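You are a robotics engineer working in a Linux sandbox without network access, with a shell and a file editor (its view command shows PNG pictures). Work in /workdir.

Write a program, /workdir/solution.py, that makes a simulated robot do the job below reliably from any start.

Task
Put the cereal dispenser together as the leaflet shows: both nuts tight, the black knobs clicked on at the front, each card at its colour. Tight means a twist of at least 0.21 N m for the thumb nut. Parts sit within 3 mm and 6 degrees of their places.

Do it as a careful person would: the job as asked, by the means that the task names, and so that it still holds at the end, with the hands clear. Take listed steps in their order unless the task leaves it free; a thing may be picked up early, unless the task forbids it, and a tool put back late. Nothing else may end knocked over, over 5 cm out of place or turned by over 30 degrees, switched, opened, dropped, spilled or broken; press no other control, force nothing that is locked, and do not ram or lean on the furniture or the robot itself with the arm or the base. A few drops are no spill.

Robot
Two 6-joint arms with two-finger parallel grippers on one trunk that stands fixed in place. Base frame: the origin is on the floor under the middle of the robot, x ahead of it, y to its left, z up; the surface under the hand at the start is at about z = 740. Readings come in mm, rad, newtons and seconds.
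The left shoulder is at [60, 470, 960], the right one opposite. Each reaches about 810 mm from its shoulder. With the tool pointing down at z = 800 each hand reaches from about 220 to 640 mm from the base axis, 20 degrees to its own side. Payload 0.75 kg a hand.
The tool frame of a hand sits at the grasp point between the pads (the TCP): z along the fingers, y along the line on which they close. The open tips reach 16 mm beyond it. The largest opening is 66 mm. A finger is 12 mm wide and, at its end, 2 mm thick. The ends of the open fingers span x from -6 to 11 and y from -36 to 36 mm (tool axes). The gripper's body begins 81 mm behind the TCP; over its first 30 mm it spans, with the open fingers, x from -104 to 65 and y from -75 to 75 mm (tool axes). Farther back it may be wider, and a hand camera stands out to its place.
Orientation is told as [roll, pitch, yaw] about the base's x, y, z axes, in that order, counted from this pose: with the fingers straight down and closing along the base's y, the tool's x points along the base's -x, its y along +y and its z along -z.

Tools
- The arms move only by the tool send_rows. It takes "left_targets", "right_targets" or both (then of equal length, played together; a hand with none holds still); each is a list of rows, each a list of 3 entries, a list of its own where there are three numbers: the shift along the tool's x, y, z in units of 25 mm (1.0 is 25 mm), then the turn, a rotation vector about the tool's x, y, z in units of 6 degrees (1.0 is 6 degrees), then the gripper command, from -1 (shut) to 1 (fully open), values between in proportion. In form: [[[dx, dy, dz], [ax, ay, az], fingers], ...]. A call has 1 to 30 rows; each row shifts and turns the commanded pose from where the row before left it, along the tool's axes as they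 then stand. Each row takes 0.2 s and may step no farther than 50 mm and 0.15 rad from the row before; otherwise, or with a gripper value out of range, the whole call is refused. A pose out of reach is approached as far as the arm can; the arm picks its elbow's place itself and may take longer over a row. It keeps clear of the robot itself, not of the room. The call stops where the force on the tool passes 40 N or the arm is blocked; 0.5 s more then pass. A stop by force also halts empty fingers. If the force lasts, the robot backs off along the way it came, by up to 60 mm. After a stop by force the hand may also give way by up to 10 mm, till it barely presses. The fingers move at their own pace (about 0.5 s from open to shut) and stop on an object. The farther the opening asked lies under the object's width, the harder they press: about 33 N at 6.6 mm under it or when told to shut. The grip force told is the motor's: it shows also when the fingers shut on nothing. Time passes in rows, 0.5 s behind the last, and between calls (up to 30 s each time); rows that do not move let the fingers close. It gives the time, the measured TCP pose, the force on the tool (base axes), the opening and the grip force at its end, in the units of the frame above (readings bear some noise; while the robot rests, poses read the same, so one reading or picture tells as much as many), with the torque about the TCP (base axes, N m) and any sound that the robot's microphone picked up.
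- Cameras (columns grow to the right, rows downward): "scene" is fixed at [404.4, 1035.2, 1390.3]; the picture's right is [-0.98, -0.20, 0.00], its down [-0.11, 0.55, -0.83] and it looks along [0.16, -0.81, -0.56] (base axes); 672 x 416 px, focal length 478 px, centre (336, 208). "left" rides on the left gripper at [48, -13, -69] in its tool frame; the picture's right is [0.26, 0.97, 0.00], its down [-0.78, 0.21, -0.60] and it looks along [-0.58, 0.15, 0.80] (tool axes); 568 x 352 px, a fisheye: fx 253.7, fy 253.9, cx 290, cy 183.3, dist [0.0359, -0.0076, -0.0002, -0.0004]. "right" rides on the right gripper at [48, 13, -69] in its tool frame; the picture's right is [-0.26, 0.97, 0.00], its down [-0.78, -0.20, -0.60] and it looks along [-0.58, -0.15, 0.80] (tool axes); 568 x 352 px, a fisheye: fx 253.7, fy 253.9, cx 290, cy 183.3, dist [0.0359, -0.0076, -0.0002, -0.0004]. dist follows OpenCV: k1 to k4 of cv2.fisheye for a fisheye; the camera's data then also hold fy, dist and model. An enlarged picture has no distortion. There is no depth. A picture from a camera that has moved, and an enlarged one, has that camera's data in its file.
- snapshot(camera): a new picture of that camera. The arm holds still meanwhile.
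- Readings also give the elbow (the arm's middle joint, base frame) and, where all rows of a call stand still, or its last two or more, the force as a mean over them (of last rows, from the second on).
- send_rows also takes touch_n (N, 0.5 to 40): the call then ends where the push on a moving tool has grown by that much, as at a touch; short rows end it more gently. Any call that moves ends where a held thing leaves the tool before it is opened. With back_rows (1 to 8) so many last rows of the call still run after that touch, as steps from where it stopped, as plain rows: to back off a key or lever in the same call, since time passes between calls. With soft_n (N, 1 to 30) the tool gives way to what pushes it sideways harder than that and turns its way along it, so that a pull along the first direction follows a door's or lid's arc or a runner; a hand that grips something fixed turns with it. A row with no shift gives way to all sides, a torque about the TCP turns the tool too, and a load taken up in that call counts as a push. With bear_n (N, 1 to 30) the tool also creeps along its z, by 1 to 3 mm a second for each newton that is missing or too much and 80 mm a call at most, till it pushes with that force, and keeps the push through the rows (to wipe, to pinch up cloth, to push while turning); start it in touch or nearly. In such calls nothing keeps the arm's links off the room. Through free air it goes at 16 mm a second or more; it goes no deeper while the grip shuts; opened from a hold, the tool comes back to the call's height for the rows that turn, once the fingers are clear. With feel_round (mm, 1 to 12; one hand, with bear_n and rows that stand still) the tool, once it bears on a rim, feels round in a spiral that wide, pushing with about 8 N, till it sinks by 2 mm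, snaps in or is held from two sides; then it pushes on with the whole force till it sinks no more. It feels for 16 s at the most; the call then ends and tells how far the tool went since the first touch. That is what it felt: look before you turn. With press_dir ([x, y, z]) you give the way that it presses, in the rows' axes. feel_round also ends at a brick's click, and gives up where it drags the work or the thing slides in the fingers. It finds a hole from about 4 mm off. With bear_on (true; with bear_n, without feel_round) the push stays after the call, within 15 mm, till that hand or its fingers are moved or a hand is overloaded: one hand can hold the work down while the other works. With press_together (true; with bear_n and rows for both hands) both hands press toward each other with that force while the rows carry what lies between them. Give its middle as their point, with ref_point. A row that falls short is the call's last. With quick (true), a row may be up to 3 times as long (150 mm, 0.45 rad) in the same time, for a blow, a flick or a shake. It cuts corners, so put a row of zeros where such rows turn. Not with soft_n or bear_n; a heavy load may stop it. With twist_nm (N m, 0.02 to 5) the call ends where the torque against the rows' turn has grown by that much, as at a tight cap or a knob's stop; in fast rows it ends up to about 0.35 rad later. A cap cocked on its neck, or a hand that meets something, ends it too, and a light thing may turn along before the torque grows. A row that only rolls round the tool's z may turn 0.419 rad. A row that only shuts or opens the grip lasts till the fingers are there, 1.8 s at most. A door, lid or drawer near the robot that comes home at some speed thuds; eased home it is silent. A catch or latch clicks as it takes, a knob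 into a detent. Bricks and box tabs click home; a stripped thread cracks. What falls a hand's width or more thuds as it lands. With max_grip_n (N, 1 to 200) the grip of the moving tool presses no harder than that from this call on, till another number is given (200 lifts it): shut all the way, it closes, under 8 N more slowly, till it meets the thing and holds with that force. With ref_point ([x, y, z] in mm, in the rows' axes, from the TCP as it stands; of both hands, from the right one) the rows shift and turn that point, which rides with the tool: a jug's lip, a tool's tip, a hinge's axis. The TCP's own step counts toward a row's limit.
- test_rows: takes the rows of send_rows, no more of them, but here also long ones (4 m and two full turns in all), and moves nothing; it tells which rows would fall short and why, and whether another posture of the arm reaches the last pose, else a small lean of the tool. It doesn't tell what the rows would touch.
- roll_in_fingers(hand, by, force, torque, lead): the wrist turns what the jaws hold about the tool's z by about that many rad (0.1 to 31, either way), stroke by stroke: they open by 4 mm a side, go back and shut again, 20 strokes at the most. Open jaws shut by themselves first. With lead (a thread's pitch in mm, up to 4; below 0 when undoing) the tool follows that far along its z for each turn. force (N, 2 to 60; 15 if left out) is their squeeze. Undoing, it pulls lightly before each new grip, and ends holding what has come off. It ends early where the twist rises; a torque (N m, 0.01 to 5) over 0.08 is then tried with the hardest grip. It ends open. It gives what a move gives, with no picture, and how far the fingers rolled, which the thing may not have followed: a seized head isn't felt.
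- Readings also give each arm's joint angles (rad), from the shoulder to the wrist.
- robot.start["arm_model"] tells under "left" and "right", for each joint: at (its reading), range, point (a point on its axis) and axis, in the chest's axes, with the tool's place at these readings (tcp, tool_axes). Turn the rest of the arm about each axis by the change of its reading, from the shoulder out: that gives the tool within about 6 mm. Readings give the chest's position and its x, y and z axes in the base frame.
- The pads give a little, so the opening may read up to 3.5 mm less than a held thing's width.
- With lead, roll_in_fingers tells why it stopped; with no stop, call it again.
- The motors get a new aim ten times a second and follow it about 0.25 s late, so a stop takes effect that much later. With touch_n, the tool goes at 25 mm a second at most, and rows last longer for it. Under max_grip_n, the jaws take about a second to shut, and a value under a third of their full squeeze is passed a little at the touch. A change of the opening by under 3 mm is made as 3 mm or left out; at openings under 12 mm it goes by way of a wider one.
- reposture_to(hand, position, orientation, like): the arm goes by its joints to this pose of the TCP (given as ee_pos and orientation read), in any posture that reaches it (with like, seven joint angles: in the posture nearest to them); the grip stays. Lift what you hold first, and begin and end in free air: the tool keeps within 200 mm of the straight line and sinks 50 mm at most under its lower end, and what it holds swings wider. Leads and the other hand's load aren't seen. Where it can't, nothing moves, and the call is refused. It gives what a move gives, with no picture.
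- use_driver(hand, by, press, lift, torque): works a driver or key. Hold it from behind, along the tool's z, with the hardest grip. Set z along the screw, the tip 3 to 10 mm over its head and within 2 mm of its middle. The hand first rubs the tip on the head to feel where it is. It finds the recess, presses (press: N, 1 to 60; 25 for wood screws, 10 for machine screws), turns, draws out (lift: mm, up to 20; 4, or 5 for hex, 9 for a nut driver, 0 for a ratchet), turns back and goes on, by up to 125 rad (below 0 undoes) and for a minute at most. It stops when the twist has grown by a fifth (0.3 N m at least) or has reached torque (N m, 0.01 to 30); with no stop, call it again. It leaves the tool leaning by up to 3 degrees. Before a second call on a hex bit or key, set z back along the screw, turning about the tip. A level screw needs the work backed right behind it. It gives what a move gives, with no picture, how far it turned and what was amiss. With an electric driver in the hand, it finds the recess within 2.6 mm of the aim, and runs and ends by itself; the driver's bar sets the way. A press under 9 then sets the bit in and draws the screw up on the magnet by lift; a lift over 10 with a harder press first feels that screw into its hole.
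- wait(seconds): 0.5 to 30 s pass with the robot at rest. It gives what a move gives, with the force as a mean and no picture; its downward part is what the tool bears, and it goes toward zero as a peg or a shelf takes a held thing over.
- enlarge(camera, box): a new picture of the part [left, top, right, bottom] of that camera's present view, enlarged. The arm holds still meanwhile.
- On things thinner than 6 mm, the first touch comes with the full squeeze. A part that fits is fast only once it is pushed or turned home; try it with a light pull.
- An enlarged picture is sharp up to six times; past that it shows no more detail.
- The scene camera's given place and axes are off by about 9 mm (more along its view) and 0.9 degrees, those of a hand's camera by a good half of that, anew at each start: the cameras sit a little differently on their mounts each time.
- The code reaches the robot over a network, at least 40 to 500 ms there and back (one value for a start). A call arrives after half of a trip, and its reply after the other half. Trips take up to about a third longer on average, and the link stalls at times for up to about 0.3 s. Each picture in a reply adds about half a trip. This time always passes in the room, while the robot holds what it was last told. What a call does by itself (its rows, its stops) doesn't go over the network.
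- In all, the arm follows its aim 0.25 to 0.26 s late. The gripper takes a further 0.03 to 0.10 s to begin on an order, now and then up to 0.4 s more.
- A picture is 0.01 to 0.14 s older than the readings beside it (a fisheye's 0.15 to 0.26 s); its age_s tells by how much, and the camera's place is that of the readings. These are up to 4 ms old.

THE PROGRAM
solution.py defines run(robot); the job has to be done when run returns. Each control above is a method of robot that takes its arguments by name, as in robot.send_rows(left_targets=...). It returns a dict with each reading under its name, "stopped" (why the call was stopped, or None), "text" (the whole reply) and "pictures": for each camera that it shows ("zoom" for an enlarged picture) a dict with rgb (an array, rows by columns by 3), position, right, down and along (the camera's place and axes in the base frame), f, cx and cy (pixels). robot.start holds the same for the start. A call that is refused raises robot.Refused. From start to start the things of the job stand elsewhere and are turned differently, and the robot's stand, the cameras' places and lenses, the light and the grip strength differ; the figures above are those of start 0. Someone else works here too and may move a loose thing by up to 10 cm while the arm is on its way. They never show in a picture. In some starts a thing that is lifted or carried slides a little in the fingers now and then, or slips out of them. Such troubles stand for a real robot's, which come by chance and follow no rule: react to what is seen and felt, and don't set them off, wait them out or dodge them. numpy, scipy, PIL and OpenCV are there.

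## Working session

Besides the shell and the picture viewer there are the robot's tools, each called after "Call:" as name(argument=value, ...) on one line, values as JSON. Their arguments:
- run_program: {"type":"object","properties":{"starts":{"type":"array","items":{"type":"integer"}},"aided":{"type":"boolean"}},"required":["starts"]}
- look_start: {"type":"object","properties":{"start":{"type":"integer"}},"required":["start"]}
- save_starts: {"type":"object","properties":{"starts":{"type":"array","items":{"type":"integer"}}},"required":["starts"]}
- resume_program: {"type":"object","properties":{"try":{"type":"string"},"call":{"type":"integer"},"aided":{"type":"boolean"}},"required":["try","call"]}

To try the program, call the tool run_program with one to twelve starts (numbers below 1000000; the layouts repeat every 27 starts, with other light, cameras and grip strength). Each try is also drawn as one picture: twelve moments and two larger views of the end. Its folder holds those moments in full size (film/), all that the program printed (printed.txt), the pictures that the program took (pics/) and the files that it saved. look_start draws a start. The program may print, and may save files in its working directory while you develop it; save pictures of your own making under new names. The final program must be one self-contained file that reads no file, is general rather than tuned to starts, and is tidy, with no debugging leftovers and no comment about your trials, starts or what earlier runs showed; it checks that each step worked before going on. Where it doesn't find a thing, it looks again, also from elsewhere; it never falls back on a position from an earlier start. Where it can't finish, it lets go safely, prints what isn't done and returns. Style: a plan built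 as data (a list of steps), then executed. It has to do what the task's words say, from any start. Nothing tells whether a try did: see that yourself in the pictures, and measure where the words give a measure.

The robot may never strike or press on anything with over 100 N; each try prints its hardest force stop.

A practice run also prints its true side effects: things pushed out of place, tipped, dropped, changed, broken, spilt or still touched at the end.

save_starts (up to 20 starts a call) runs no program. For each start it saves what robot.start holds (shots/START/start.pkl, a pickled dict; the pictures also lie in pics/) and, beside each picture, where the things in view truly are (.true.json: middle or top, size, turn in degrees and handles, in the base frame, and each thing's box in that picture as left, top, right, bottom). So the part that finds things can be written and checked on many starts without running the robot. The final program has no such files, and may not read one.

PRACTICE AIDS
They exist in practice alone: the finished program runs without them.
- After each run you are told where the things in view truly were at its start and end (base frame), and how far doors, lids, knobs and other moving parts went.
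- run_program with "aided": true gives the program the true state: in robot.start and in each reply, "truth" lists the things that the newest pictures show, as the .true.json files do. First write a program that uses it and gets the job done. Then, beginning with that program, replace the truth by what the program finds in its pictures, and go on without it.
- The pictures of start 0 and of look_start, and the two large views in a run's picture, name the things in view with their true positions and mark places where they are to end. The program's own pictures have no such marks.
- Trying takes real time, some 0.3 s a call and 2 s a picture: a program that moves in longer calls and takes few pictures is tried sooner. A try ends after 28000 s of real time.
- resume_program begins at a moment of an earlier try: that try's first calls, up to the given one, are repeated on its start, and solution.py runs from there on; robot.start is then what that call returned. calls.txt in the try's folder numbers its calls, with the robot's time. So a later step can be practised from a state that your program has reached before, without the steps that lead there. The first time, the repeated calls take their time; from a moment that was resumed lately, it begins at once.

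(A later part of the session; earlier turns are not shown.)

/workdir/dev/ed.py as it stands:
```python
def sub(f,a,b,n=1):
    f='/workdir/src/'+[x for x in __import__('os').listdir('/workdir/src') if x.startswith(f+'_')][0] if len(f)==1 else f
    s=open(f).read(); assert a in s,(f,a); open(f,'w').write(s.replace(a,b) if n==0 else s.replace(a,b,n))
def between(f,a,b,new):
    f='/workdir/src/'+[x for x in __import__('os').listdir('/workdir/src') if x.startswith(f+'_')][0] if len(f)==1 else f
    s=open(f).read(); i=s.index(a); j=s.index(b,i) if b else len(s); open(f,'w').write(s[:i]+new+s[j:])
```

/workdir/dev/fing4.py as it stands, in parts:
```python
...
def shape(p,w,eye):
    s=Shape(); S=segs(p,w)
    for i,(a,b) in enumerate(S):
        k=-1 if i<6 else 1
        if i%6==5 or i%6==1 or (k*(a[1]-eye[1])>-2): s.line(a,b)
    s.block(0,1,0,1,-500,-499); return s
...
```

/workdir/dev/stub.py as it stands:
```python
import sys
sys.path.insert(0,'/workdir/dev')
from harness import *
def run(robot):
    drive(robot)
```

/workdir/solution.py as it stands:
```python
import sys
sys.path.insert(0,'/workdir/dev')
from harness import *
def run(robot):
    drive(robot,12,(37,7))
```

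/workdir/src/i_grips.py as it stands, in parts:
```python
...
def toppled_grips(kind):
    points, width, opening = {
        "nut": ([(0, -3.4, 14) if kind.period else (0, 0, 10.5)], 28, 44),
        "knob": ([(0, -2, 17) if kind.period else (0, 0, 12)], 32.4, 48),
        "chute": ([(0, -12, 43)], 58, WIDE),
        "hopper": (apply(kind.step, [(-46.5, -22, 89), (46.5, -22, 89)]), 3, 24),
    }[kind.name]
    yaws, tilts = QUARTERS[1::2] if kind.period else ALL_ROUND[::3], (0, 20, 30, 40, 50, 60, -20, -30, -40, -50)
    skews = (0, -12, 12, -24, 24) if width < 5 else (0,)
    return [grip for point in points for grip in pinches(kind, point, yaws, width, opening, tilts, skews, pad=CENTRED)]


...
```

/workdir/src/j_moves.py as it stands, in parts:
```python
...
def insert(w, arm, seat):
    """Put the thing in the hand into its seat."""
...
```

Call:
resume_program(try="037_start83", call=390, aided=true)

```text
start 83: the program ran to its end; ended at 1450 s after 423 calls; force stops 1, the hardest at 40 N; side effects: none; picture: runs/043_start83/film.png
truly, at the start (base frame, mm): cereal stand middle [473.0, -111.0, 806.0], turned -91.0 degrees; crumb pan middle [266.0, -140.0, 749.0], turned -97.0 degrees; bridge board middle [361.0, -120.0, 746.0], turned -90.0 degrees; cereal chute middle [625.0, -101.0, 782.0], turned 92.0 degrees; paddle wheel middle [311.0, 129.0, 760.0], turned -91.0 degrees; cereal hopper middle [503.0, 147.0, 789.0], turned -31.0 degrees; hopper lid middle [394.0, 380.0, 756.0], turned 67.0 degrees; cereal chute middle [483.0, -318.0, 782.0], turned 59.0 degrees; paddle wheel middle [317.0, -355.0, 760.0], turned -98.0 degrees; cereal hopper middle [620.0, -346.0, 789.0], turned 38.0 degrees; hopper lid middle [545.0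, -496.0, 756.0], turned -167.0 degrees; name card middle [312.0, -493.0, 766.0], turned -94.0 degrees; name card middle [360.0, -497.0, 766.0], turned -94.0 degrees; thumb nut middle [258.0, 38.0, 747.0], turned -87.0 degrees; wheel knob middle [398.0, 135.0, 751.0], turned -6.0 degrees; thumb nut middle [287.0, -279.0, 747.0], turned 13.0 degrees
truly, at the end (base frame, mm): cereal stand middle [432.0, -8.0, 806.0], turned -90.0 degrees; crumb pan middle [452.0, -7.0, 756.0], turned -90.0 degrees; bridge board middle [452.0, -8.0, 851.0], turned -90.0 degrees; cereal chute middle [452.0, 51.0, 875.0], turned 90.0 degrees; paddle wheel middle [251.0, 137.0, 760.0], turned -150.0 degrees; cereal hopper middle [322.0, 280.0, 789.0], turned -30.0 degrees; hopper lid middle [394.0, 380.0, 756.0], turned 67.0 degrees; cereal chute middle [483.0, -318.0, 782.0], turned 59.0 degrees; paddle wheel middle [317.0, -355.0, 760.0], turned -98.0 degrees; cereal hopper middle [620.0, -346.0, 789.0], turned 38.0 degrees; hopper lid middle [545.0, -496.0, 756.0], turned -167.0 degrees; name card middle [378.0, 50.0, 769.0], turned -90.0 degrees; name card middle [378.0, -66.0, 769.0], turned -90.0 degrees; thumb nut middle [451.0, 117.0, 864.0], turned 146.0 degrees; wheel knob middle [456.0, 232.0, 751.0], turned 23.0 degrees; thumb nut middle [452.0, -133.0, 864.0], turned 15.0 degrees
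second thumb nut on its stud: the left arm stopped: stopped in row 6 (left hand): the held thing left the tool; the commanded pose is now the measured one
A thumb nut is tight with 0.28 N m.
A thumb nut is tight with 0.29 N m.
```

```bash
cd /workdir && W=200 dev/lg 043 'STEP|TROUBLE|posture|found again|turn up|gripped|placed|aside'
```

```text
== 043_start83
[390 0s] STEP 8 second thumb nut on its stud
[398 712s] gripped nut left tilt 0 miss 0.7 width 26.6 of 28 23.0
[401 717s] TROUBLE second thumb nut on its stud the left arm stopped: stopped in row 6 (left hand): the held thing left the tool; the commanded pose is now the measured one
[413 737s] posture 2:157/0.36@[272. 83.]-0 0:103/0.33@[272. 83.]0 1:53/0.42@[276. 124.]119
[413 737s] found again nut 2 [272. 83.] 0 0.36
[413 737s] turn up nut 5 0 3.6 right 20 [276. 28.] False
[422 760s] gripped nut right tilt 20 miss 0.7 width 27.8 of 28 22.6
[439 798s] posture 2:228/0.47@[271. 30.]0 0:166/0.46@[271. 30.]0 1:79/0.17@[260. 33.]73 1:70/0.16@[268. 36.]-153 1:64/0.15@[273. 33.]-87 2:37/0.08@[243. 32.]0
[439 798s] found again nut 2 [271. 30.] 0 0.47
[439 798s] turn up nut 28 0 2.5 right 0 [276. 16.] False
[447 819s] gripped nut right tilt 0 miss 0.3 width 26.6 of 28 22.7
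[463 855s] posture 2:242/0.50@[276. 20.]0 0:176/0.48@[276. 20.]0 1:89/0.20@[277. 27.]173 1:78/0.18@[273. 29.]23 1:71/0.16@[277. 22.]-78 2:33/0.08@[227. 49.]0
[463 855s] found again nut 2 [276. 20.] 0 0.5
[463 855s] turn up nut 39 2 5.5 right 50 [300. -80.] True
[476 884s] gripped nut right tilt 50 miss 0.4 width 26.2 of 28 23.7
[495 922s] posture 1:313/0.54@[301. -79.]14 1:235/0.39@[302. -84.]-166 1:157/0.27@[298. -83.]103 2:129/0.19@[301. -82.]0 0:103/0.20@[301. -81.]0 0:40/0.08@[255. -87.]-0
[495 922s] found again nut 1 [301. -79.] 14 0.54
[495 922s] turn up nut 18 2 2.8 right -40 [300. -56.] True
[505 945s] gripped nut right tilt -40 miss 0.3 width 26.0 of 28 23.0
[526 983s] posture 0:247/0.48@[299. -53.]-0 2:183/0.27@[299. -53.]0 1:125/0.22@[293. -56.]112 1:104/0.18@[300. -60.]-167 1:97/0.17@[295. -60.]149 2:58/0.09@[271. -64.]-0
[526 983s] found again nut 0 [299. -53.] 0 0.48
[536 1010s] gripped nut left tilt 0 miss 0.8 width 26.2 of 28 22.9
[559 1042s] placed nut [-0.07 1.41 2.72 -0.2 -0.72 0.43] 0.42
[559 1042s] STEP 9 left thumb nut tight
[674 1228s] STEP 10 right thumb nut tight
[768 1383s] STEP 11 first chute in the bridge
[776 1399s] gripped chute right tilt 40 miss 0.4 width 2.2 of 3 23.0
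[809 1446s] placed chute [0.24 -0.76 -0.27 -0.05 0.04 -0.2 ] 0.65
```

```bash
cd /workdir && python3 - <<'E'
import sys; sys.path.insert(0,'dev')
from ed import *
sub('i',"QUARTERS[1::2] if kind.period else ALL_ROUND[::3]","QUARTERS[1::2] if kind.period else ALL_ROUND")
E
dev/fall 1 2>&1 | tail -8; cp dev/stub.py solution.py; ls dev/KEEP; df -h /workdir | tail -1
```

```text
seed 1 ok 27
dev/KEEP
/dev/vda        252G  8.5G   73G  11% /
```

Call:
run_program(starts=[71,72,73,74,75,76,77,78,79,80,81,82], aided=true)

```text
start 71: the program ran to its end; ended at 2314 s after 1231 calls; force stops 0; side effects: none; picture: runs/044_start71/film.png
truly, at the start (base frame, mm): cereal stand middle [485.0, 80.0, 806.0], turned -90.0 degrees; crumb pan middle [273.0, 80.0, 749.0], turned -90.0 degrees; bridge board middle [366.0, 61.0, 746.0], turned -93.0 degrees; cereal chute middle [423.0, 342.0, 782.0], turned 174.0 degrees; paddle wheel middle [297.0, 314.0, 760.0], turned -104.0 degrees; cereal hopper middle [579.0, 314.0, 789.0], turned 177.0 degrees; hopper lid middle [483.0, 517.0, 756.0], turned 31.0 degrees; cereal chute middle [569.0, -122.0, 782.0], turned -139.0 degrees; paddle wheel middle [374.0, -139.0, 760.0], turned -89.0 degrees; cereal hopper middle [645.0, 84.0, 789.0], turned 140.0 degrees; hopper lid middle [648.0, -342.0, 756.0], turned 89.0 degrees; name card middle [323.0, -327.0, 766.0], turned -58.0 degrees; name card middle [363.0, -302.0, 766.0], turned -58.0 degrees; thumb nut middle [266.0, 231.0, 747.0], turned -107.0 degrees; wheel knob middle [425.0, 265.0, 751.0], turned 143.0 degrees; thumb nut middle [259.0, -93.0, 747.0], turned 98.0 degrees
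truly, at the end (base frame, mm): cereal stand middle [426.0, 10.0, 806.0], turned -92.0 degrees; crumb pan middle [447.0, 10.0, 756.0], turned -92.0 degrees; bridge board middle [447.0, 9.0, 851.0], turned -92.0 degrees; cereal chute middle [450.0, 67.0, 875.0], turned 88.0 degrees; paddle wheel middle [441.0, 68.0, 888.0], turned -92.0 degrees; cereal hopper middle [450.0, 67.0, 958.0], turned 178.0 degrees; hopper lid middle [449.0, 67.0, 1016.0], turned -92.0 degrees; cereal chute middle [446.0, -50.0, 875.0], turned -92.0 degrees; paddle wheel middle [437.0, -49.0, 888.0], turned -92.0 degrees; cereal hopper middle [445.0, -50.0, 958.0], turned 178.0 degrees; hopper lid middle [446.0, -50.0, 1016.0], turned 88.0 degrees; name card middle [375.0, 71.0, 769.0], turned -92.0 degrees; name card middle [371.0, -45.0, 769.0], turned -92.0 degrees; thumb nut middle [451.0, 135.0, 864.0], turned -124.0 degrees; wheel knob middle [400.0, -48.0, 888.0], turned 88.0 degrees; thumb nut middle [442.0, -115.0, 864.0], turned 67.0 degrees
A thumb nut is tight with 0.28 N m.
A thumb nut is tight with 0.30 N m.
second chute in the bridge: the chute didn't go into its place
first wheel in its chute: the wheel stands the other way round

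start 72: the program ran to its end; ended at 1827 s after 1146 calls; force stops 0; side effects: none; picture: runs/044_start72/film.png
truly, at the start (base frame, mm): cereal stand middle [589.0, -166.0, 806.0], turned 155.0 degrees; crumb pan middle [275.0, -112.0, 749.0], turned -85.0 degrees; bridge board middle [365.0, -111.0, 746.0], turned -92.0 degrees; cereal chute middle [435.0, 88.0, 782.0], turned -116.0 degrees; paddle wheel middle [332.0, 88.0, 760.0], turned -108.0 degrees; cereal hopper middle [561.0, 34.0, 789.0], turned 173.0 degrees; hopper lid middle [522.0, 291.0, 756.0], turned 63.0 degrees; cereal chute middle [353.0, -588.0, 782.0], turned 24.0 degrees; paddle wheel middle [363.0, -299.0, 760.0], turned -87.0 degrees; cereal hopper middle [559.0, -377.0, 789.0], turned 79.0 degrees; hopper lid middle [614.0, -552.0, 756.0], turned 105.0 degrees; name card middle [267.0, -431.0, 766.0], turned -74.0 degrees; name card middle [313.0, -418.0, 766.0], turned -74.0 degrees; thumb nut middle [250.0, 32.0, 747.0], turned -87.0 degrees; wheel knob middle [362.0, 201.0, 751.0], turned -116.0 degrees; thumb nut middle [274.0, -278.0, 747.0], turned -122.0 degrees
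truly, at the end (base frame, mm): cereal stand middle [430.0, 0.0, 806.0], turned -86.0 degrees; crumb pan middle [449.0, 0.0, 756.0], turned -86.0 degrees; bridge board middle [450.0, 1.0, 851.0], turned 94.0 degrees; cereal chute middle [446.0, 59.0, 875.0], turned -86.0 degrees; paddle wheel middle [439.0, 58.0, 888.0], turned -86.0 degrees; cereal hopper middle [447.0, 58.0, 958.0], turned -176.0 degrees; hopper lid middle [447.0, 58.0, 1016.0], turned 4.0 degrees; cereal chute middle [454.0, -57.0, 875.0], turned 93.0 degrees; paddle wheel middle [446.0, -57.0, 888.0], turned -86.0 degrees; cereal hopper middle [454.0, -57.0, 958.0], turned 93.0 degrees; hopper lid middle [454.0, -57.0, 1016.0], turned -176.0 degrees; name card middle [372.0, 54.0, 769.0], turned -87.0 degrees; name card middle [380.0, -62.0, 769.0], turned -87.0 degrees; thumb nut middle [442.0, 126.0, 864.0], turned -66.0 degrees; wheel knob middle [409.0, -60.0, 888.0], turned -86.0 degrees; thumb nut middle [458.0, -123.0, 864.0], turned -118.0 degrees
A thumb nut is tight with 0.34 N m.
A thumb nut is tight with 0.35 N m.
first knob clicked on: the hopper has been moved
first lid on its hopper: the left arm stopped: stopped in row 8 (left hand): the held thing left the tool; the commanded pose is now the measured one

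start 73: the program ran to its end; ended at 2225 s after 1322 calls; force stops 0; side effects: none; picture: runs/044_start73/film.png
truly, at the start (base frame, mm): cereal stand middle [580.0, 40.0, 806.0], turned 176.0 degrees; crumb pan middle [282.0, 31.0, 749.0], turned -90.0 degrees; bridge board middle [376.0, 58.0, 746.0], turned -89.0 degrees; cereal chute middle [310.0, 419.0, 782.0], turned 23.0 degrees; paddle wheel middle [318.0, 320.0, 760.0], turned -68.0 degrees; cereal hopper middle [549.0, 245.0, 789.0], turned -173.0 degrees; hopper lid middle [444.0, 425.0, 756.0], turned -69.0 degrees; cereal chute middle [313.0, -253.0, 782.0], turned 24.0 degrees; paddle wheel middle [401.0, -145.0, 760.0], turned -97.0 degrees; cereal hopper middle [615.0, -129.0, 789.0], turned 56.0 degrees; hopper lid middle [637.0, -296.0, 756.0], turned -129.0 degrees; name card middle [397.0, -349.0, 766.0], turned -74.0 degrees; name card middle [443.0, -336.0, 766.0], turned -74.0 degrees; thumb nut middle [316.0, 236.0, 747.0], turned 163.0 degrees; wheel knob middle [386.0, 247.0, 751.0], turned -175.0 degrees; thumb nut middle [252.0, -183.0, 747.0], turned 4.0 degrees
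truly, at the end (base frame, mm): cereal stand middle [422.0, 5.0, 806.0], turned -92.0 degrees; crumb pan middle [442.0, 4.0, 756.0], turned -93.0 degrees; bridge board middle [442.0, 4.0, 851.0], turned -92.0 degrees; cereal chute middle [445.0, 63.0, 875.0], turned -92.0 degrees; paddle wheel middle [437.0, 63.0, 888.0], turned -92.0 degrees; cereal hopper middle [446.0, 63.0, 958.0], turned 178.0 degrees; hopper lid middle [446.0, 63.0, 1016.0], turned 178.0 degrees; cereal chute middle [440.0, -53.0, 875.0], turned -92.0 degrees; paddle wheel middle [431.0, -53.0, 888.0], turned -92.0 degrees; cereal hopper middle [440.0, -53.0, 958.0], turned 87.0 degrees; hopper lid middle [440.0, -54.0, 1016.0], turned -93.0 degrees; name card middle [370.0, 66.0, 769.0], turned -92.0 degrees; name card middle [365.0, -51.0, 769.0], turned -93.0 degrees; thumb nut middle [447.0, 129.0, 864.0], turned 156.0 degrees; wheel knob middle [394.0, -52.0, 888.0], turned 88.0 degrees; thumb nut middle [436.0, -120.0, 864.0], turned -68.0 degrees
A thumb nut is tight with 0.39 N m.
A thumb nut is tight with 0.39 N m.
second chute in the bridge: the chute didn't go into its place
first knob clicked on: a pose is out of reach

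start 74: the program ran to its end; ended at 1813 s after 1146 calls; force stops 0; side effects: none; picture: runs/044_start74/film.png
truly, at the start (base frame, mm): cereal stand middle [649.0, -175.0, 806.0], turned -37.0 degrees; crumb pan middle [321.0, -195.0, 749.0], turned -86.0 degrees; bridge board middle [426.0, -196.0, 746.0], turned -92.0 degrees; cereal chute middle [515.0, 294.0, 782.0], turned -172.0 degrees; paddle wheel middle [395.0, 28.0, 760.0], turned -62.0 degrees; cereal hopper middle [616.0, 65.0, 789.0], turned -95.0 degrees; hopper lid middle [388.0, 219.0, 756.0], turned 12.0 degrees; cereal chute middle [575.0, -407.0, 782.0], turned 79.0 degrees; paddle wheel middle [340.0, -411.0, 760.0], turned -97.0 degrees; cereal hopper middle [724.0, -433.0, 789.0], turned -106.0 degrees; hopper lid middle [649.0, -598.0, 756.0], turned 93.0 degrees; name card middle [453.0, -545.0, 766.0], turned -77.0 degrees; name card middle [500.0, -534.0, 766.0], turned -77.0 degrees; thumb nut middle [298.0, 42.0, 747.0], turned -175.0 degrees; wheel knob middle [400.0, 107.0, 751.0], turned -104.0 degrees; thumb nut middle [292.0, -345.0, 747.0], turned -162.0 degrees
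truly, at the end (base frame, mm): cereal stand middle [422.0, -2.0, 806.0], turned -88.0 degrees; crumb pan middle [443.0, 0.0, 756.0], turned -88.0 degrees; bridge board middle [442.0, -1.0, 851.0], turned -88.0 degrees; cereal chute middle [440.0, 56.0, 875.0], turned -88.0 degrees; paddle wheel middle [432.0, 56.0, 888.0], turned -88.0 degrees; cereal hopper middle [440.0, 56.0, 958.0], turned -88.0 degrees; hopper lid middle [440.0, 55.0, 1016.0], turned 92.0 degrees; cereal chute middle [445.0, -59.0, 875.0], turned 93.0 degrees; paddle wheel middle [435.0, -59.0, 888.0], turned -88.0 degrees; cereal hopper middle [446.0, -58.0, 958.0], turned -87.0 degrees; hopper lid middle [446.0, -58.0, 1016.0], turned -177.0 degrees; name card middle [366.0, 54.0, 769.0], turned -88.0 degrees; name card middle [371.0, -62.0, 769.0], turned -88.0 degrees; thumb nut middle [436.0, 124.0, 864.0], turned -155.0 degrees; wheel knob middle [398.0, -61.0, 888.0], turned 92.0 degrees; thumb nut middle [447.0, -126.0, 864.0], turned -169.0 degrees
stand within reach: the knob has been moved
A thumb nut is tight with 0.32 N m.
A thumb nut is tight with 0.31 N m.

start 75: the program ran to its end; ended at 1877 s after 1212 calls; force stops 0; side effects: none; picture: runs/044_start75/film.png
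truly, at the start (base frame, mm): cereal stand middle [613.0, -130.0, 806.0], turned 9.0 degrees; crumb pan middle [269.0, -135.0, 749.0], turned -81.0 degrees; bridge board middle [379.0, -114.0, 746.0], turned -97.0 degrees; cereal chute middle [432.0, 96.0, 782.0], turned -86.0 degrees; paddle wheel middle [322.0, 148.0, 760.0], turned -85.0 degrees; cereal hopper middle [539.0, 108.0, 789.0], turned 4.0 degrees; hopper lid middle [402.0, 301.0, 756.0], turned 41.0 degrees; cereal chute middle [584.0, -274.0, 782.0], turned -117.0 degrees; paddle wheel middle [402.0, -338.0, 760.0], turned -71.0 degrees; cereal hopper middle [572.0, -412.0, 789.0], turned 88.0 degrees; hopper lid middle [467.0, -547.0, 756.0], turned 71.0 degrees; name card middle [264.0, -458.0, 766.0], turned -72.0 degrees; name card middle [310.0, -443.0, 766.0], turned -72.0 degrees; thumb nut middle [287.0, 9.0, 747.0], turned -122.0 degrees; wheel knob middle [451.0, 169.0, 751.0], turned -91.0 degrees; thumb nut middle [254.0, -332.0, 747.0], turned -66.0 degrees
truly, at the end (base frame, mm): cereal stand middle [422.0, 13.0, 806.0], turned -87.0 degrees; crumb pan middle [443.0, 14.0, 756.0], turned -87.0 degrees; bridge board middle [442.0, 14.0, 851.0], turned -87.0 degrees; cereal chute middle [439.0, 71.0, 875.0], turned -87.0 degrees; paddle wheel middle [430.0, 71.0, 888.0], turned -86.0 degrees; cereal hopper middle [439.0, 71.0, 958.0], turned 4.0 degrees; hopper lid middle [440.0, 70.0, 1016.0], turned 94.0 degrees; cereal chute middle [446.0, -44.0, 875.0], turned -87.0 degrees; paddle wheel middle [436.0, -44.0, 888.0], turned -87.0 degrees; cereal hopper middle [446.0, -43.0, 958.0], turned 93.0 degrees; hopper lid middle [446.0, -43.0, 1016.0], turned -177.0 degrees; name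 card middle [365.0, 67.0, 769.0], turned -87.0 degrees; name card middle [371.0, -49.0, 769.0], turned -87.0 degrees; thumb nut middle [435.0, 139.0, 864.0], turned -95.0 degrees; wheel knob middle [399.0, -46.0, 888.0], turned 93.0 degrees; thumb nut middle [449.0, -111.0, 864.0], turned -120.0 degrees
stand within reach: the hopper has been moved
A thumb nut is tight with 0.33 N m.
A thumb nut is tight with 0.34 N m.

start 76: the program ran to its end; ended at 2167 s after 1218 calls; force stops 0; side effects: none; picture: runs/044_start76/film.png
truly, at the start (base frame, mm): cereal stand middle [629.0, -75.0, 806.0], turned -34.0 degrees; crumb pan middle [323.0, -70.0, 749.0], turned -90.0 degrees; bridge board middle [401.0, -62.0, 746.0], turned -88.0 degrees; cereal chute middle [609.0, 350.0, 782.0], turned -48.0 degrees; paddle wheel middle [337.0, 147.0, 760.0], turned -81.0 degrees; cereal hopper middle [565.0, 169.0, 789.0], turned 164.0 degrees; hopper lid middle [472.0, 332.0, 756.0], turned -30.0 degrees; cereal chute middle [356.0, -401.0, 782.0], turned -19.0 degrees; paddle wheel middle [403.0, -283.0, 760.0], turned -75.0 degrees; cereal hopper middle [621.0, -324.0, 789.0], turned 11.0 degrees; hopper lid middle [630.0, -483.0, 756.0], turned 162.0 degrees; name card middle [449.0, -425.0, 766.0], turned -99.0 degrees; name card middle [496.0, -433.0, 766.0], turned -99.0 degrees; thumb nut middle [312.0, 70.0, 747.0], turned -46.0 degrees; wheel knob middle [420.0, 229.0, 751.0], turned -86.0 degrees; thumb nut middle [299.0, -222.0, 747.0], turned 157.0 degrees
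truly, at the end (base frame, mm): cereal stand middle [416.0, 2.0, 806.0], turned -88.0 degrees; crumb pan middle [436.0, 3.0, 756.0], turned -88.0 degrees; bridge board middle [435.0, 1.0, 851.0], turned -88.0 degrees; cereal chute middle [433.0, 59.0, 875.0], turned -88.0 degrees; paddle wheel middle [425.0, 59.0, 888.0], turned -88.0 degrees; cereal hopper middle [433.0, 58.0, 958.0], turned -178.0 degrees; hopper lid middle [434.0, 58.0, 1016.0], turned 2.0 degrees; cereal chute middle [438.0, -56.0, 875.0], turned -88.0 degrees; paddle wheel middle [429.0, -57.0, 888.0], turned -88.0 degrees; cereal hopper middle [438.0, -55.0, 958.0], turned 2.0 degrees; hopper lid middle [439.0, -55.0, 1016.0], turned -178.0 degrees; name card middle [360.0, 58.0, 769.0], turned -88.0 degrees; name card middle [364.0, -58.0, 769.0], turned -88.0 degrees; thumb nut middle [431.0, 127.0, 864.0], turned 147.0 degrees; wheel knob middle [391.0, -58.0, 888.0], turned 92.0 degrees; thumb nut middle [440.0, -123.0, 864.0], turned 160.0 degrees
crumb pan in its recess: the pan sits too deep in the fingers
second thumb nut on its stud: the fingers missed the nut
A thumb nut is tight with 0.39 N m.
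A thumb nut is tight with 0.39 N m.

start 77: the program ran to its end; ended at 2069 s after 1267 calls; force stops 0; side effects: none; picture: runs/044_start77/film.png
truly, at the start (base frame, mm): cereal stand middle [579.0, -24.0, 806.0], turned 26.0 degrees; crumb pan middle [288.0, -17.0, 749.0], turned 90.0 degrees; bridge board middle [361.0, -20.0, 746.0], turned -90.0 degrees; cereal chute middle [510.0, 144.0, 782.0], turned 178.0 degrees; paddle wheel middle [404.0, 180.0, 760.0], turned -116.0 degrees; cereal hopper middle [327.0, 319.0, 789.0], turned -71.0 degrees; hopper lid middle [577.0, 353.0, 756.0], turned -16.0 degrees; cereal chute middle [347.0, -313.0, 782.0], turned 73.0 degrees; paddle wheel middle [311.0, -225.0, 760.0], turned -84.0 degrees; cereal hopper middle [602.0, -250.0, 789.0], turned -98.0 degrees; hopper lid middle [684.0, -396.0, 756.0], turned 52.0 degrees; name card middle [401.0, -405.0, 766.0], turned -92.0 degrees; name card middle [449.0, -407.0, 766.0], turned -92.0 degrees; thumb nut middle [247.0, 133.0, 747.0], turned -111.0 degrees; wheel knob middle [457.0, 327.0, 751.0], turned -102.0 degrees; thumb nut middle [276.0, -155.0, 747.0], turned -98.0 degrees
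truly, at the end (base frame, mm): cereal stand middle [423.0, 2.0, 806.0], turned -88.0 degrees; crumb pan middle [444.0, 2.0, 756.0], turned -89.0 degrees; bridge board middle [444.0, 3.0, 851.0], turned 91.0 degrees; cereal chute middle [443.0, 61.0, 875.0], turned -89.0 degrees; paddle wheel middle [435.0, 61.0, 888.0], turned -89.0 degrees; cereal hopper middle [443.0, 61.0, 958.0], turned -89.0 degrees; hopper lid middle [444.0, 60.0, 1016.0], turned -89.0 degrees; cereal chute middle [446.0, -54.0, 875.0], turned 92.0 degrees; paddle wheel middle [438.0, -54.0, 888.0], turned -88.0 degrees; cereal hopper middle [446.0, -54.0, 958.0], turned -88.0 degrees; hopper lid middle [447.0, -55.0, 1016.0], turned 92.0 degrees; name card middle [368.0, 59.0, 769.0], turned -88.0 degrees; name card middle [371.0, -58.0, 769.0], turned -88.0 degrees; thumb nut middle [440.0, 128.0, 864.0], turned -49.0 degrees; wheel knob middle [400.0, -56.0, 888.0], turned 92.0 degrees; thumb nut middle [446.0, -122.0, 864.0], turned -125.0 degrees
A thumb nut is tight with 0.32 N m.
A thumb nut is tight with 0.29 N m.
second wheel in its chute: the wheel stands the other way round

start 78: the program ran to its end; ended at 1756 s after 1089 calls; force stops 0; side effects: none; picture: runs/044_start78/film.png
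truly, at the start (base frame, mm): cereal stand middle [524.0, -79.0, 806.0], turned -89.0 degrees; crumb pan middle [318.0, -70.0, 749.0], turned 89.0 degrees; bridge board middle [405.0, -90.0, 746.0], turned -91.0 degrees; cereal chute middle [648.0, 294.0, 782.0], turned -178.0 degrees; paddle wheel middle [363.0, 159.0, 760.0], turned -110.0 degrees; cereal hopper middle [501.0, 231.0, 789.0], turned 28.0 degrees; hopper lid middle [541.0, 416.0, 756.0], turned -66.0 degrees; cereal chute middle [547.0, -304.0, 782.0], turned 97.0 degrees; paddle wheel middle [423.0, -297.0, 760.0], turned -99.0 degrees; cereal hopper middle [688.0, -233.0, 789.0], turned 163.0 degrees; hopper lid middle [601.0, -478.0, 756.0], turned 73.0 degrees; name card middle [368.0, -494.0, 766.0], turned -89.0 degrees; name card middle [416.0, -494.0, 766.0], turned -89.0 degrees; thumb nut middle [307.0, 91.0, 747.0], turned -78.0 degrees; wheel knob middle [533.0, 109.0, 751.0], turned 4.0 degrees; thumb nut middle [334.0, -213.0, 747.0], turned -115.0 degrees
truly, at the end (base frame, mm): cereal stand middle [419.0, -10.0, 806.0], turned -88.0 degrees; crumb pan middle [440.0, -9.0, 756.0], turned 92.0 degrees; bridge board middle [439.0, -10.0, 851.0], turned -88.0 degrees; cereal chute middle [438.0, 47.0, 875.0], turned 92.0 degrees; paddle wheel middle [429.0, 47.0, 888.0], turned -88.0 degrees; cereal hopper middle [438.0, 48.0, 958.0], turned 2.0 degrees; hopper lid middle [438.0, 47.0, 1016.0], turned -88.0 degrees; cereal chute middle [441.0, -67.0, 875.0], turned 92.0 degrees; paddle wheel middle [433.0, -68.0, 888.0], turned -88.0 degrees; cereal hopper middle [441.0, -68.0, 958.0], turned -178.0 degrees; hopper lid middle [441.0, -68.0, 1016.0], turned 92.0 degrees; name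 card middle [363.0, 47.0, 769.0], turned -89.0 degrees; name card middle [366.0, -69.0, 769.0], turned -89.0 degrees; thumb nut middle [435.0, 116.0, 864.0], turned -62.0 degrees; wheel knob middle [396.0, -69.0, 888.0], turned 92.0 degrees; thumb nut middle [442.0, -134.0, 864.0], turned -154.0 degrees
stand within reach: the bridge has been moved
A thumb nut is tight with 0.32 N m.
A thumb nut is tight with 0.34 N m.

start 79: the program ran to its end; ended at 1546 s after 1060 calls; force stops 0; side effects: none; picture: runs/044_start79/film.png
truly, at the start (base frame, mm): cereal stand middle [476.0, -27.0, 806.0], turned -92.0 degrees; crumb pan middle [274.0, -30.0, 749.0], turned -92.0 degrees; bridge board middle [355.0, -7.0, 746.0], turned -89.0 degrees; cereal chute middle [286.0, 343.0, 782.0], turned -27.0 degrees; paddle wheel middle [343.0, 236.0, 760.0], turned -84.0 degrees; cereal hopper middle [545.0, 289.0, 789.0], turned -7.0 degrees; hopper lid middle [514.0, 459.0, 756.0], turned 169.0 degrees; cereal chute middle [356.0, -324.0, 782.0], turned -89.0 degrees; paddle wheel middle [420.0, -225.0, 760.0], turned -105.0 degrees; cereal hopper middle [650.0, -185.0, 789.0], turned 121.0 degrees; hopper lid middle [586.0, -399.0, 756.0], turned -137.0 degrees; name card middle [273.0, -410.0, 766.0], turned -93.0 degrees; name card middle [321.0, -413.0, 766.0], turned -93.0 degrees; thumb nut middle [283.0, 122.0, 747.0], turned -111.0 degrees; wheel knob middle [522.0, 180.0, 751.0], turned -54.0 degrees; thumb nut middle [255.0, -161.0, 747.0], turned -88.0 degrees
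truly, at the end (base frame, mm): cereal stand middle [436.0, -6.0, 806.0], turned -89.0 degrees; crumb pan middle [457.0, -5.0, 756.0], turned -88.0 degrees; bridge board middle [456.0, -6.0, 851.0], turned -88.0 degrees; cereal chute middle [455.0, 51.0, 875.0], turned -88.0 degrees; paddle wheel middle [447.0, 52.0, 888.0], turned -88.0 degrees; cereal hopper middle [456.0, 52.0, 958.0], turned 2.0 degrees; hopper lid middle [456.0, 53.0, 1016.0], turned -178.0 degrees; cereal chute middle [458.0, -64.0, 875.0], turned -89.0 degrees; paddle wheel middle [449.0, -65.0, 888.0], turned -89.0 degrees; cereal hopper middle [459.0, -63.0, 958.0], turned -179.0 degrees; hopper lid middle [458.0, -64.0, 1016.0], turned -89.0 degrees; name card middle [381.0, 51.0, 769.0], turned -89.0 degrees; name card middle [384.0, -66.0, 769.0], turned -89.0 degrees; thumb nut middle [454.0, 119.0, 864.0], turned -112.0 degrees; wheel knob middle [412.0, -65.0, 888.0], turned 91.0 degrees; thumb nut middle [459.0, -131.0, 864.0], turned -124.0 degrees
stand within reach: the bridge has been moved
A thumb nut is tight with 0.40 N m.
A thumb nut is tight with 0.38 N m.

start 80: the program ran to its end; ended at 985 s after 631 calls; force stops 0; side effects: none; picture: runs/044_start80/film.png
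truly, at the start (base frame, mm): cereal stand middle [566.0, -74.0, 806.0], turned 89.0 degrees; crumb pan middle [316.0, -54.0, 749.0], turned -99.0 degrees; bridge board middle [441.0, -48.0, 746.0], turned -93.0 degrees; cereal chute middle [482.0, 151.0, 782.0], turned -87.0 degrees; paddle wheel middle [376.0, 166.0, 760.0], turned -108.0 degrees; cereal hopper middle [593.0, 175.0, 789.0], turned 169.0 degrees; hopper lid middle [504.0, 359.0, 756.0], turned -168.0 degrees; cereal chute middle [318.0, -414.0, 782.0], turned -73.0 degrees; paddle wheel middle [347.0, -277.0, 760.0], turned -88.0 degrees; cereal hopper middle [650.0, -340.0, 789.0], turned 132.0 degrees; hopper lid middle [662.0, -506.0, 756.0], turned -36.0 degrees; name card middle [411.0, -455.0, 766.0], turned -90.0 degrees; name card middle [459.0, -455.0, 766.0], turned -90.0 degrees; thumb nut middle [302.0, 94.0, 747.0], turned -81.0 degrees; wheel knob middle [498.0, 253.0, 751.0], turned -55.0 degrees; thumb nut middle [334.0, -212.0, 747.0], turned -112.0 degrees
truly, at the end (base frame, mm): cereal stand middle [417.0, -10.0, 806.0], turned -82.0 degrees; crumb pan middle [436.0, -8.0, 756.0], turned -82.0 degrees; bridge board middle [436.0, -8.0, 851.0], turned -82.0 degrees; cereal chute middle [361.0, 389.0, 782.0], turned -90.0 degrees; paddle wheel middle [627.0, 389.0, 760.0], turned -164.0 degrees; cereal hopper middle [593.0, 175.0, 789.0], turned 169.0 degrees; hopper lid middle [504.0, 359.0, 756.0], turned -168.0 degrees; cereal chute middle [318.0, -414.0, 782.0], turned -73.0 degrees; paddle wheel middle [347.0, -277.0, 760.0], turned -88.0 degrees; cereal hopper middle [650.0, -340.0, 789.0], turned 132.0 degrees; hopper lid middle [662.0, -506.0, 756.0], turned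 -36.0 degrees; name card middle [356.0, 40.0, 769.0], turned -82.0 degrees; name card middle [372.0, -75.0, 769.0], turned -82.0 degrees; thumb nut middle [281.0, 244.0, 753.0], turned 1.0 degrees; wheel knob middle [498.0, 253.0, 751.0], turned -55.0 degrees; thumb nut middle [455.0, -131.0, 872.0], turned -141.0 degrees
stand within reach: the right arm stopped: stopped in row 6 (right hand): the held thing left the tool; the commanded pose is now the measured one
second thumb nut on its stud: the left arm stopped: stopped in row 6 (left hand): the held thing left the tool; the commanded pose is now the measured one
second thumb nut on its stud: the left arm stopped: stopped in row 7 (left hand): the held thing left the tool; the commanded pose is now the measured one
second thumb nut on its stud: the nut has slipped out
second thumb nut on its stud: the nut has been moved
second thumb nut on its stud: no grip serves to right the nut
second thumb nut on its stud: no grip serves to right the nut
second thumb nut on its stud: no grip serves to right the nut
second thumb nut on its stud: no grip serves to right the nut

start 81: the program ran to its end; ended at 2722 s after 1717 calls; force stops 0; side effects: none; picture: runs/044_start81/film.png
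truly, at the start (base frame, mm): cereal stand middle [657.0, 136.0, 806.0], turned 164.0 degrees; crumb pan middle [319.0, 144.0, 749.0], turned -85.0 degrees; bridge board middle [441.0, 114.0, 746.0], turned -94.0 degrees; cereal chute middle [493.0, 314.0, 782.0], turned -77.0 degrees; paddle wheel middle [368.0, 357.0, 760.0], turned -81.0 degrees; cereal hopper middle [617.0, 316.0, 789.0], turned -171.0 degrees; hopper lid middle [597.0, 456.0, 756.0], turned 24.0 degrees; cereal chute middle [480.0, -99.0, 782.0], turned -95.0 degrees; paddle wheel middle [333.0, -96.0, 760.0], turned -52.0 degrees; cereal hopper middle [594.0, -62.0, 789.0], turned 121.0 degrees; hopper lid middle [742.0, -230.0, 756.0], turned 96.0 degrees; name card middle [390.0, -282.0, 766.0], turned -95.0 degrees; name card middle [438.0, -286.0, 766.0], turned -95.0 degrees; thumb nut middle [382.0, 292.0, 747.0], turned -89.0 degrees; wheel knob middle [480.0, 453.0, 751.0], turned 130.0 degrees; thumb nut middle [309.0, -15.0, 747.0], turned -59.0 degrees
truly, at the end (base frame, mm): cereal stand middle [428.0, 8.0, 806.0], turned -90.0 degrees; crumb pan middle [448.0, 7.0, 756.0], turned -90.0 degrees; bridge board middle [447.0, 9.0, 851.0], turned 90.0 degrees; cereal chute middle [447.0, 66.0, 875.0], turned -91.0 degrees; paddle wheel middle [439.0, 67.0, 888.0], turned -91.0 degrees; cereal hopper middle [448.0, 66.0, 958.0], turned 179.0 degrees; hopper lid middle [448.0, 66.0, 1016.0], turned -1.0 degrees; cereal chute middle [447.0, -49.0, 875.0], turned -90.0 degrees; paddle wheel middle [439.0, -50.0, 888.0], turned -89.0 degrees; cereal hopper middle [447.0, -49.0, 958.0], turned -179.0 degrees; hopper lid middle [447.0, -49.0, 1016.0], turned 91.0 degrees; name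 card middle [374.0, 66.0, 769.0], turned -90.0 degrees; name card middle [374.0, -50.0, 769.0], turned -90.0 degrees; thumb nut middle [447.0, 133.0, 864.0], turned -96.0 degrees; wheel knob middle [401.0, -50.0, 888.0], turned 91.0 degrees; thumb nut middle [448.0, -117.0, 864.0], turned -93.0 degrees
crumb pan in its recess: the pan didn't go into its place
first thumb nut on its stud: the right arm stopped: stopped in row 5 (right hand): the held thing left the tool; the commanded pose is now the measured one
A thumb nut is tight with 0.32 N m.
A thumb nut is tight with 0.35 N m.
second wheel in its chute: a pose is out of reach

start 82: the program ran to its end; ended at 1748 s after 1018 calls; force stops 0; side effects: none; picture: runs/044_start82/film.png
truly, at the start (base frame, mm): cereal stand middle [535.0, -70.0, 806.0], turned -90.0 degrees; crumb pan middle [315.0, -88.0, 749.0], turned -87.0 degrees; bridge board middle [402.0, -104.0, 746.0], turned -88.0 degrees; cereal chute middle [596.0, 130.0, 782.0], turned -129.0 degrees; paddle wheel middle [330.0, 158.0, 760.0], turned -59.0 degrees; cereal hopper middle [681.0, -62.0, 789.0], turned 23.0 degrees; hopper lid middle [584.0, 302.0, 756.0], turned 178.0 degrees; cereal chute middle [317.0, -362.0, 782.0], turned -164.0 degrees; paddle wheel middle [380.0, -285.0, 760.0], turned -90.0 degrees; cereal hopper middle [713.0, -240.0, 789.0], turned -66.0 degrees; hopper lid middle [616.0, -441.0, 756.0], turned 59.0 degrees; name card middle [461.0, -515.0, 766.0], turned -84.0 degrees; name card middle [508.0, -510.0, 766.0], turned -84.0 degrees; thumb nut middle [310.0, 70.0, 747.0], turned -59.0 degrees; wheel knob middle [448.0, 188.0, 751.0], turned 15.0 degrees; thumb nut middle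 [292.0, -241.0, 747.0], turned -90.0 degrees
truly, at the end (base frame, mm): cereal stand middle [424.0, -3.0, 806.0], turned -89.0 degrees; crumb pan middle [444.0, -3.0, 756.0], turned -89.0 degrees; bridge board middle [444.0, -3.0, 851.0], turned -89.0 degrees; cereal chute middle [443.0, 55.0, 875.0], turned -89.0 degrees; paddle wheel middle [434.0, 55.0, 888.0], turned -89.0 degrees; cereal hopper middle [445.0, -61.0, 958.0], turned 91.0 degrees; hopper lid middle [444.0, 54.0, 1016.0], turned -179.0 degrees; cereal chute middle [445.0, -61.0, 875.0], turned 91.0 degrees; paddle wheel middle [437.0, -62.0, 888.0], turned -89.0 degrees; cereal hopper middle [444.0, 55.0, 958.0], turned 1.0 degrees; hopper lid middle [446.0, -61.0, 1016.0], turned 91.0 degrees; name card middle [369.0, 55.0, 769.0], turned -89.0 degrees; name card middle [371.0, -61.0, 769.0], turned -89.0 degrees; thumb nut middle [442.0, 123.0, 864.0], turned -36.0 degrees; wheel knob middle [400.0, -63.0, 888.0], turned -89.0 degrees; thumb nut middle [446.0, -127.0, 864.0], turned -93.0 degrees
A thumb nut is tight with 0.35 N m.
A thumb nut is tight with 0.30 N m.
```

```bash
cd /workdir; ls runs | tail -3; W=400 dev/lg 044 'FINAL' | sed 's/FINAL//' ; W=200 dev/lg 044_start80 'STEP|TROUBLE|posture|found again|turn up|gripped|placed|aside|in hand' | tail -60
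```

```text
044_start80
044_start81
044_start82
== 044_start71
[1231 2311s]  board[0,21,111]0/0 chute[-58,22,135]0/0 chute[59,22,135]0/0 hopper[-58,22,218]0/0 hopper[59,21,218]0/0 pan[-1,21,16]0/0 lid[-58,21,276]0/0 lid[59,22,276]0/0 card[-59,-53,29]0/0 card[57,-53,29]0/0 wheel[-58,13,148]0/90 wheel[59,13,148]0/90 nut[-126,21,124]-32/0 nut[124,20,124]-21/0 knob[59,-24,148]0/90
== 044_start72
[1146 1826s]  board[0,20,111]0/0 chute[-58,20,135]0/0 chute[59,20,135]-1/0 hopper[-57,21,218]0/0 hopper[59,20,218]-1/0 pan[1,19,16]0/0 lid[-57,21,276]0/0 lid[59,20,276]0/0 card[-58,-54,29]-1/0 card[58,-54,29]-1/0 wheel[-57,13,148]0/90 wheel[58,12,148]0/90 nut[-125,21,124]20/0 nut[125,19,124]-32/0 knob[58,-25,148]0/90
== 044_start73
[1322 2223s]  board[0,20,111]0/0 chute[-59,21,135]0/0 chute[57,20,135]0/0 hopper[-59,22,218]0/0 hopper[57,20,218]-1/0 pan[0,20,16]-1/0 lid[-59,22,276]0/0 lid[58,20,276]-1/0 card[-59,-54,29]0/0 card[58,-55,29]-1/0 wheel[-58,13,148]0/90 wheel[58,11,148]0/90 nut[-125,21,124]-22/0 nut[124,18,124]24/0 knob[58,-26,148]0/90
== 044_start74
[1146 1811s]  board[0,20,111]0/0 chute[-57,20,135]0/0 chute[58,21,135]1/0 hopper[-57,20,218]0/0 hopper[57,22,218]1/0 pan[-1,21,16]0/0 lid[-56,20,276]0/0 lid[57,22,276]1/0 card[-58,-54,29]0/0 card[58,-53,29]0/0 wheel[-58,12,148]0/90 wheel[57,11,148]0/90 nut[-125,18,124]23/0 nut[125,21,124]9/0 knob[58,-26,148]0/90
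== 044_start75
[1212 1876s]  board[0,20,111]0/0 chute[-57,20,135]0/0 chute[58,21,135]0/0 hopper[-57,20,218]1/0 hopper[57,21,218]0/0 pan[0,21,16]0/0 lid[-56,21,276]1/0 lid[57,21,276]0/0 card[-57,-54,29]0/0 card[59,-54,29]0/0 wheel[-58,11,148]1/90 wheel[58,11,148]0/90 nut[-125,20,124]-8/0 nut[125,20,124]-33/0 knob[58,-26,148]0/90
== 044_start76
[1218 2165s]  board[2,19,111]0/0 chute[-56,19,135]0/0 chute[59,20,135]0/0 hopper[-55,19,218]0/0 hopper[58,20,218]0/0 pan[0,20,16]0/0 lid[-55,20,276]0/0 lid[58,21,276]0/0 card[-58,-54,29]0/0 card[58,-54,29]0/0 wheel[-57,11,148]0/90 wheel[59,11,148]0/90 nut[-124,19,124]-35/0 nut[126,20,124]-22/0 knob[59,-27,148]0/90
== 044_start77
[1267 2067s]  board[0,21,111]-1/0 chute[-58,22,135]-1/0 chute[57,21,135]0/0 hopper[-58,22,218]-1/0 hopper[57,21,218]0/0 pan[1,21,16]-1/0 lid[-57,23,276]-1/0 lid[58,22,276]0/0 card[-59,-53,29]0/0 card[58,-54,29]0/0 wheel[-59,14,148]-1/90 wheel[56,13,148]0/90 nut[-125,21,124]39/0 nut[125,19,124]-37/0 knob[57,-25,148]0/90
== 044_start78
[1089 1755s]  board[1,20,111]0/0 chute[-56,21,135]0/0 chute[58,20,135]0/0 hopper[-57,21,218]0/0 hopper[59,20,218]0/0 pan[0,21,16]0/0 lid[-56,21,276]0/0 lid[59,20,276]0/0 card[-59,-54,29]-1/0 card[57,-55,29]-1/0 wheel[-57,12,148]0/90 wheel[58,12,148]0/90 nut[-125,20,124]26/0 nut[125,19,124]24/0 knob[58,-25,148]0/90
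== 044_start79
[1060 1545s]  board[0,20,111]1/0 chute[-57,20,135]1/0 chute[58,21,135]0/0 hopper[-58,21,218]1/0 hopper[57,22,218]0/0 pan[-1,21,16]1/0 lid[-59,21,276]1/0 lid[58,21,276]0/0 card[-58,-54,29]0/0 card[59,-53,29]0/0 wheel[-58,12,148]1/90 wheel[59,12,148]0/90 nut[-125,20,124]-23/0 nut[125,21,124]-35/0 knob[59,-25,148]0/90
== 044_start80
[631 985s]  board[1,19,111]0/0 chute[-403,0,42]-8/0 chute[386,-154,42]9/0 hopper[-159,200,49]-19/0 hopper[359,185,49]34/0 pan[1,19,16]0/0 lid[-353,138,16]4/0 lid[525,174,16]-44/0 card[-58,-53,29]0/0 card[58,-54,29]0/0 wheel[-366,263,20]8/90 wheel[255,-106,20]-6/90 nut[-270,-99,13]-7/90 nut[125,21,132]31/0 knob[-249,117,11]27/0
== 044_start81
[1717 2721s]  board[-1,19,111]0/0 chute[-58,19,135]-1/0 chute[57,19,135]0/0 hopper[-58,20,218]-1/0 hopper[57,19,218]1/0 pan[1,20,16]0/0 lid[-58,20,276]-1/0 lid[57,19,276]1/0 card[-58,-54,29]0/0 card[58,-54,29]0/0 wheel[-59,11,148]-1/90 wheel[58,11,148]1/90 nut[-125,19,124]-6/0 nut[125,20,124]-3/0 knob[58,-27,148]1/90
== 044_start82
[1018 1746s]  board[0,20,111]0/0 chute[-58,20,135]0/0 chute[58,20,135]0/0 hopper[58,20,218]0/0 hopper[-58,21,218]0/0 pan[0,20,16]0/0 lid[-57,21,276]0/0 lid[58,21,276]0/0 card[-59,-54,29]0/0 card[57,-54,29]0/0 wheel[-58,11,148]0/90 wheel[59,12,148]0/90 nut[-126,20,124]-37/0 nut[124,20,124]-4/0 knob[60,-25,148]0/90
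[361 584s] STEP 6 bridge on the posts
[370 599s] gripped bridge right tilt 20 miss 0.7 width 58.3 of 59 30.5
[373 600s] in hand bridge [0.1 -0.1 0.5 -0.3 -0.1 0.2] [0.73]
[377 608s] in hand bridge [2.7 -0.1 6.5 -0.2 -0.1 -0. ] [0.58 0.75]
[389 620s] in hand bridge [2.7 -0.1 6.6 -0.2 0. 0.1] [0.52 0.67]
[394 624s] placed bridge [-0.45 0.8 -0.04 0.11 -0.03 0.02] 0.77
[394 624s] STEP 7 first thumb nut on its stud
[402 637s] gripped nut right tilt 0 miss 0.6 width 27.8 of 28 30.4
[404 639s] in hand nut [0.9 0.1 0.6 0.2 -0.1 -0.5] [0.67]
[408 645s] in hand nut [0.9 0.1 0.7 0.1 -0.3 -0.6] [0.75 0.51]
[411 647s] in hand nut [0.9 0.1 0.7 0. -0.3 -0.6] [0.62 0.54]
[418 654s] in hand nut [0.9 0.1 0.7 0. -0.6 -0.7] [0.78 0.57]
[422 658s] placed nut [-0.59 -0.63 1.02 -0.54 -0.72 -0.83] 0.58
[422 658s] STEP 8 second thumb nut on its stud
[432 673s] gripped nut left tilt 0 miss 0.4 width 25.9 of 28 30.3
[434 675s] in hand nut [-0.5 -0.2 -1.3 -0.3 -0.2 3.5] [0.62]
[435 678s] TROUBLE second thumb nut on its stud the left arm stopped: stopped in row 6 (left hand): the held thing left the tool; the commanded pose is now the measured one
[448 697s] posture 0:266/0.52@[298. 87.]-0 2:204/0.30@[299. 87.]0 1:142/0.24@[324. 87.]98 1:120/0.23@[325. 90.]-83 1:83/0.14@[294. 94.]29
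[448 697s] found again nut 0 [298. 87.] 0 0.52
[455 710s] gripped nut left tilt 0 miss 0.7 width 27.8 of 28 30.6
[457 712s] in hand nut [-0.1 -0.4 1. 0.5 -0.2 -1.2] [0.62]
[458 714s] TROUBLE second thumb nut on its stud the left arm stopped: stopped in row 7 (left hand): the held thing left the tool; the commanded pose is now the measured one
[471 734s] posture 2:295/0.44@[319. 56.]0 0:239/0.47@[320. 56.]0 1:101/0.38@[346. 34.]-83 1:75/0.32@[348. 17.]95 1:70/0.35@[347. 34.]98 2:40/0.07@[322. 84.]0
[471 734s] found again nut 2 [319. 56.] 0 0.44
[471 734s] turn up nut 7 0 3.8 left 20 [408. 208.] False
[482 750s] gripped nut left tilt 20 miss 1.7 width 25.9 of 28 30.1
[484 752s] in hand nut [2. -0.1 1.2 0.3 -1. 1.9] [0.76]
[486 758s] in hand nut [2. -0.1 1.3 0.4 -1.1 2.6] [0.58]
[501 779s] posture 2:317/0.48@[409. 205.]0 0:230/0.46@[408. 205.]-0 1:89/0.15@[409. 215.]-5 1:88/0.14@[408. 212.]-177 1:80/0.14@[401. 211.]83 0:21/0.04@[429. 183.]-0
[501 779s] found again nut 2 [409. 205.] 0 0.48
[501 779s] turn up nut 46 0 3.2 left -20 [348. 268.] False
[511 794s] gripped nut left tilt -20 miss 3.3 width 25.7 of 28 29.7
[514 796s] in hand nut [-3.8 -0.1 -3.8 0.4 -0.4 -0.5] [0.57]
[516 800s] in hand nut [-3.8 -0. -3.9 0.5 -0.2 -0.8] [0.6]
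[530 821s] posture 2:327/0.49@[350. 268.]0 0:240/0.47@[349. 268.]0 1:102/0.17@[349. 267.]-179 1:101/0.17@[349. 269.]-0 1:94/0.16@[343. 269.]-83 0:25/0.05@[376. 279.]-0
[530 821s] found again nut 2 [350. 268.] 0 0.49
[530 821s] turn up nut 83 0 2.0 left 0 [324. 280.] False
[538 835s] gripped nut left tilt 0 miss 0.4 width 27.8 of 28 30.2
[540 836s] in hand nut [0.8 -0.4 -0.3 0.1 -0.5 0.2] [0.61]
[542 840s] in hand nut [0.8 -0.4 -0.3 0.2 -0.5 0.3] [0.6]
[556 860s] posture 2:336/0.50@[326. 279.]-0 0:245/0.48@[325. 279.]-0 1:121/0.20@[325. 278.]-179 1:110/0.18@[319. 280.]-98 1:102/0.17@[325. 280.]-1 2:28/0.04@[334. 306.]0
[556 860s] found again nut 2 [326. 279.] 0 0.5
[556 860s] turn up nut 74 2 4.8 left -40 [348. 208.] True
[563 874s] gripped nut left tilt -40 miss 0.6 width 25.7 of 28 29.7
[564 876s] TROUBLE second thumb nut on its stud the nut has slipped out
[576 895s] posture 2:301/0.45@[328. 276.]-0 0:209/0.41@[328. 276.]0 1:104/0.18@[328. 275.]-174 1:101/0.17@[321. 277.]-82 1:97/0.16@[328. 276.]-2 2:31/0.05@[332. 304.]0
[576 895s] found again nut 2 [328. 276.] 0 0.45
[576 895s] turn up nut 75 1 5.8 left 50 [276. 244.] True
[586 913s] gripped nut left tilt 50 miss 0.4 width 25.9 of 28 30.0
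[588 915s] in hand nut [-0.1 -0.2 1. -0.1 -0.7 -0.1] [0.56]
[590 921s] in hand nut [-0.3 0.1 1.6 -0. -0.3 0.2] [0.6]
[605 946s] posture 1:213/0.36@[260. 242.]-90 1:207/0.34@[255. 240.]89 1:157/0.27@[245. 202.]89 2:141/0.21@[277. 242.]-0 0:104/0.20@[277. 240.]0 2:86/0.13@[239. 272.]-0
[605 946s] found again nut 1 [260. 242.] -90 0.36
[605 946s] turn up nut 8 0 2.9 left 0 [288. 256.] False
[619 976s] found again nut 1 [344. 52.] -84 0.48
[619 976s] TROUBLE second thumb nut on its stud the nut has been moved
[621 978s] TROUBLE second thumb nut on its stud no grip serves to right the nut
[623 980s] TROUBLE second thumb nut on its stud no grip serves to right the nut
[625 983s] TROUBLE second thumb nut on its stud no grip serves to right the nut
[627 985s] TROUBLE second thumb nut on its stud no grip serves to right the nut
```

```bash
cd /workdir && ls runs/044_start80/v06*; python3 - <<'E'
import cv2,glob,numpy as np
fs=sorted(glob.glob('/workdir/runs/044_start80/v06*'))
ims=[cv2.imread(f) for f in fs]
print([i.shape for i in ims])
W=1200
ims=[cv2.resize(i,(W,int(i.shape[0]*W/i.shape[1]))) if i.shape[1]>W else np.pad(i,((0,0),(0,W-i.shape[1]),(0,0))) for i in ims]
cv2.imwrite('/tmp/a.png',np.vstack(ims))
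E
```

```text
runs/044_start80/v0605_found.jpg
runs/044_start80/v0609_nut.jpg
runs/044_start80/v0619_found.jpg
[(568, 2016, 3), (568, 1704, 3), (832, 2016, 3)]
```

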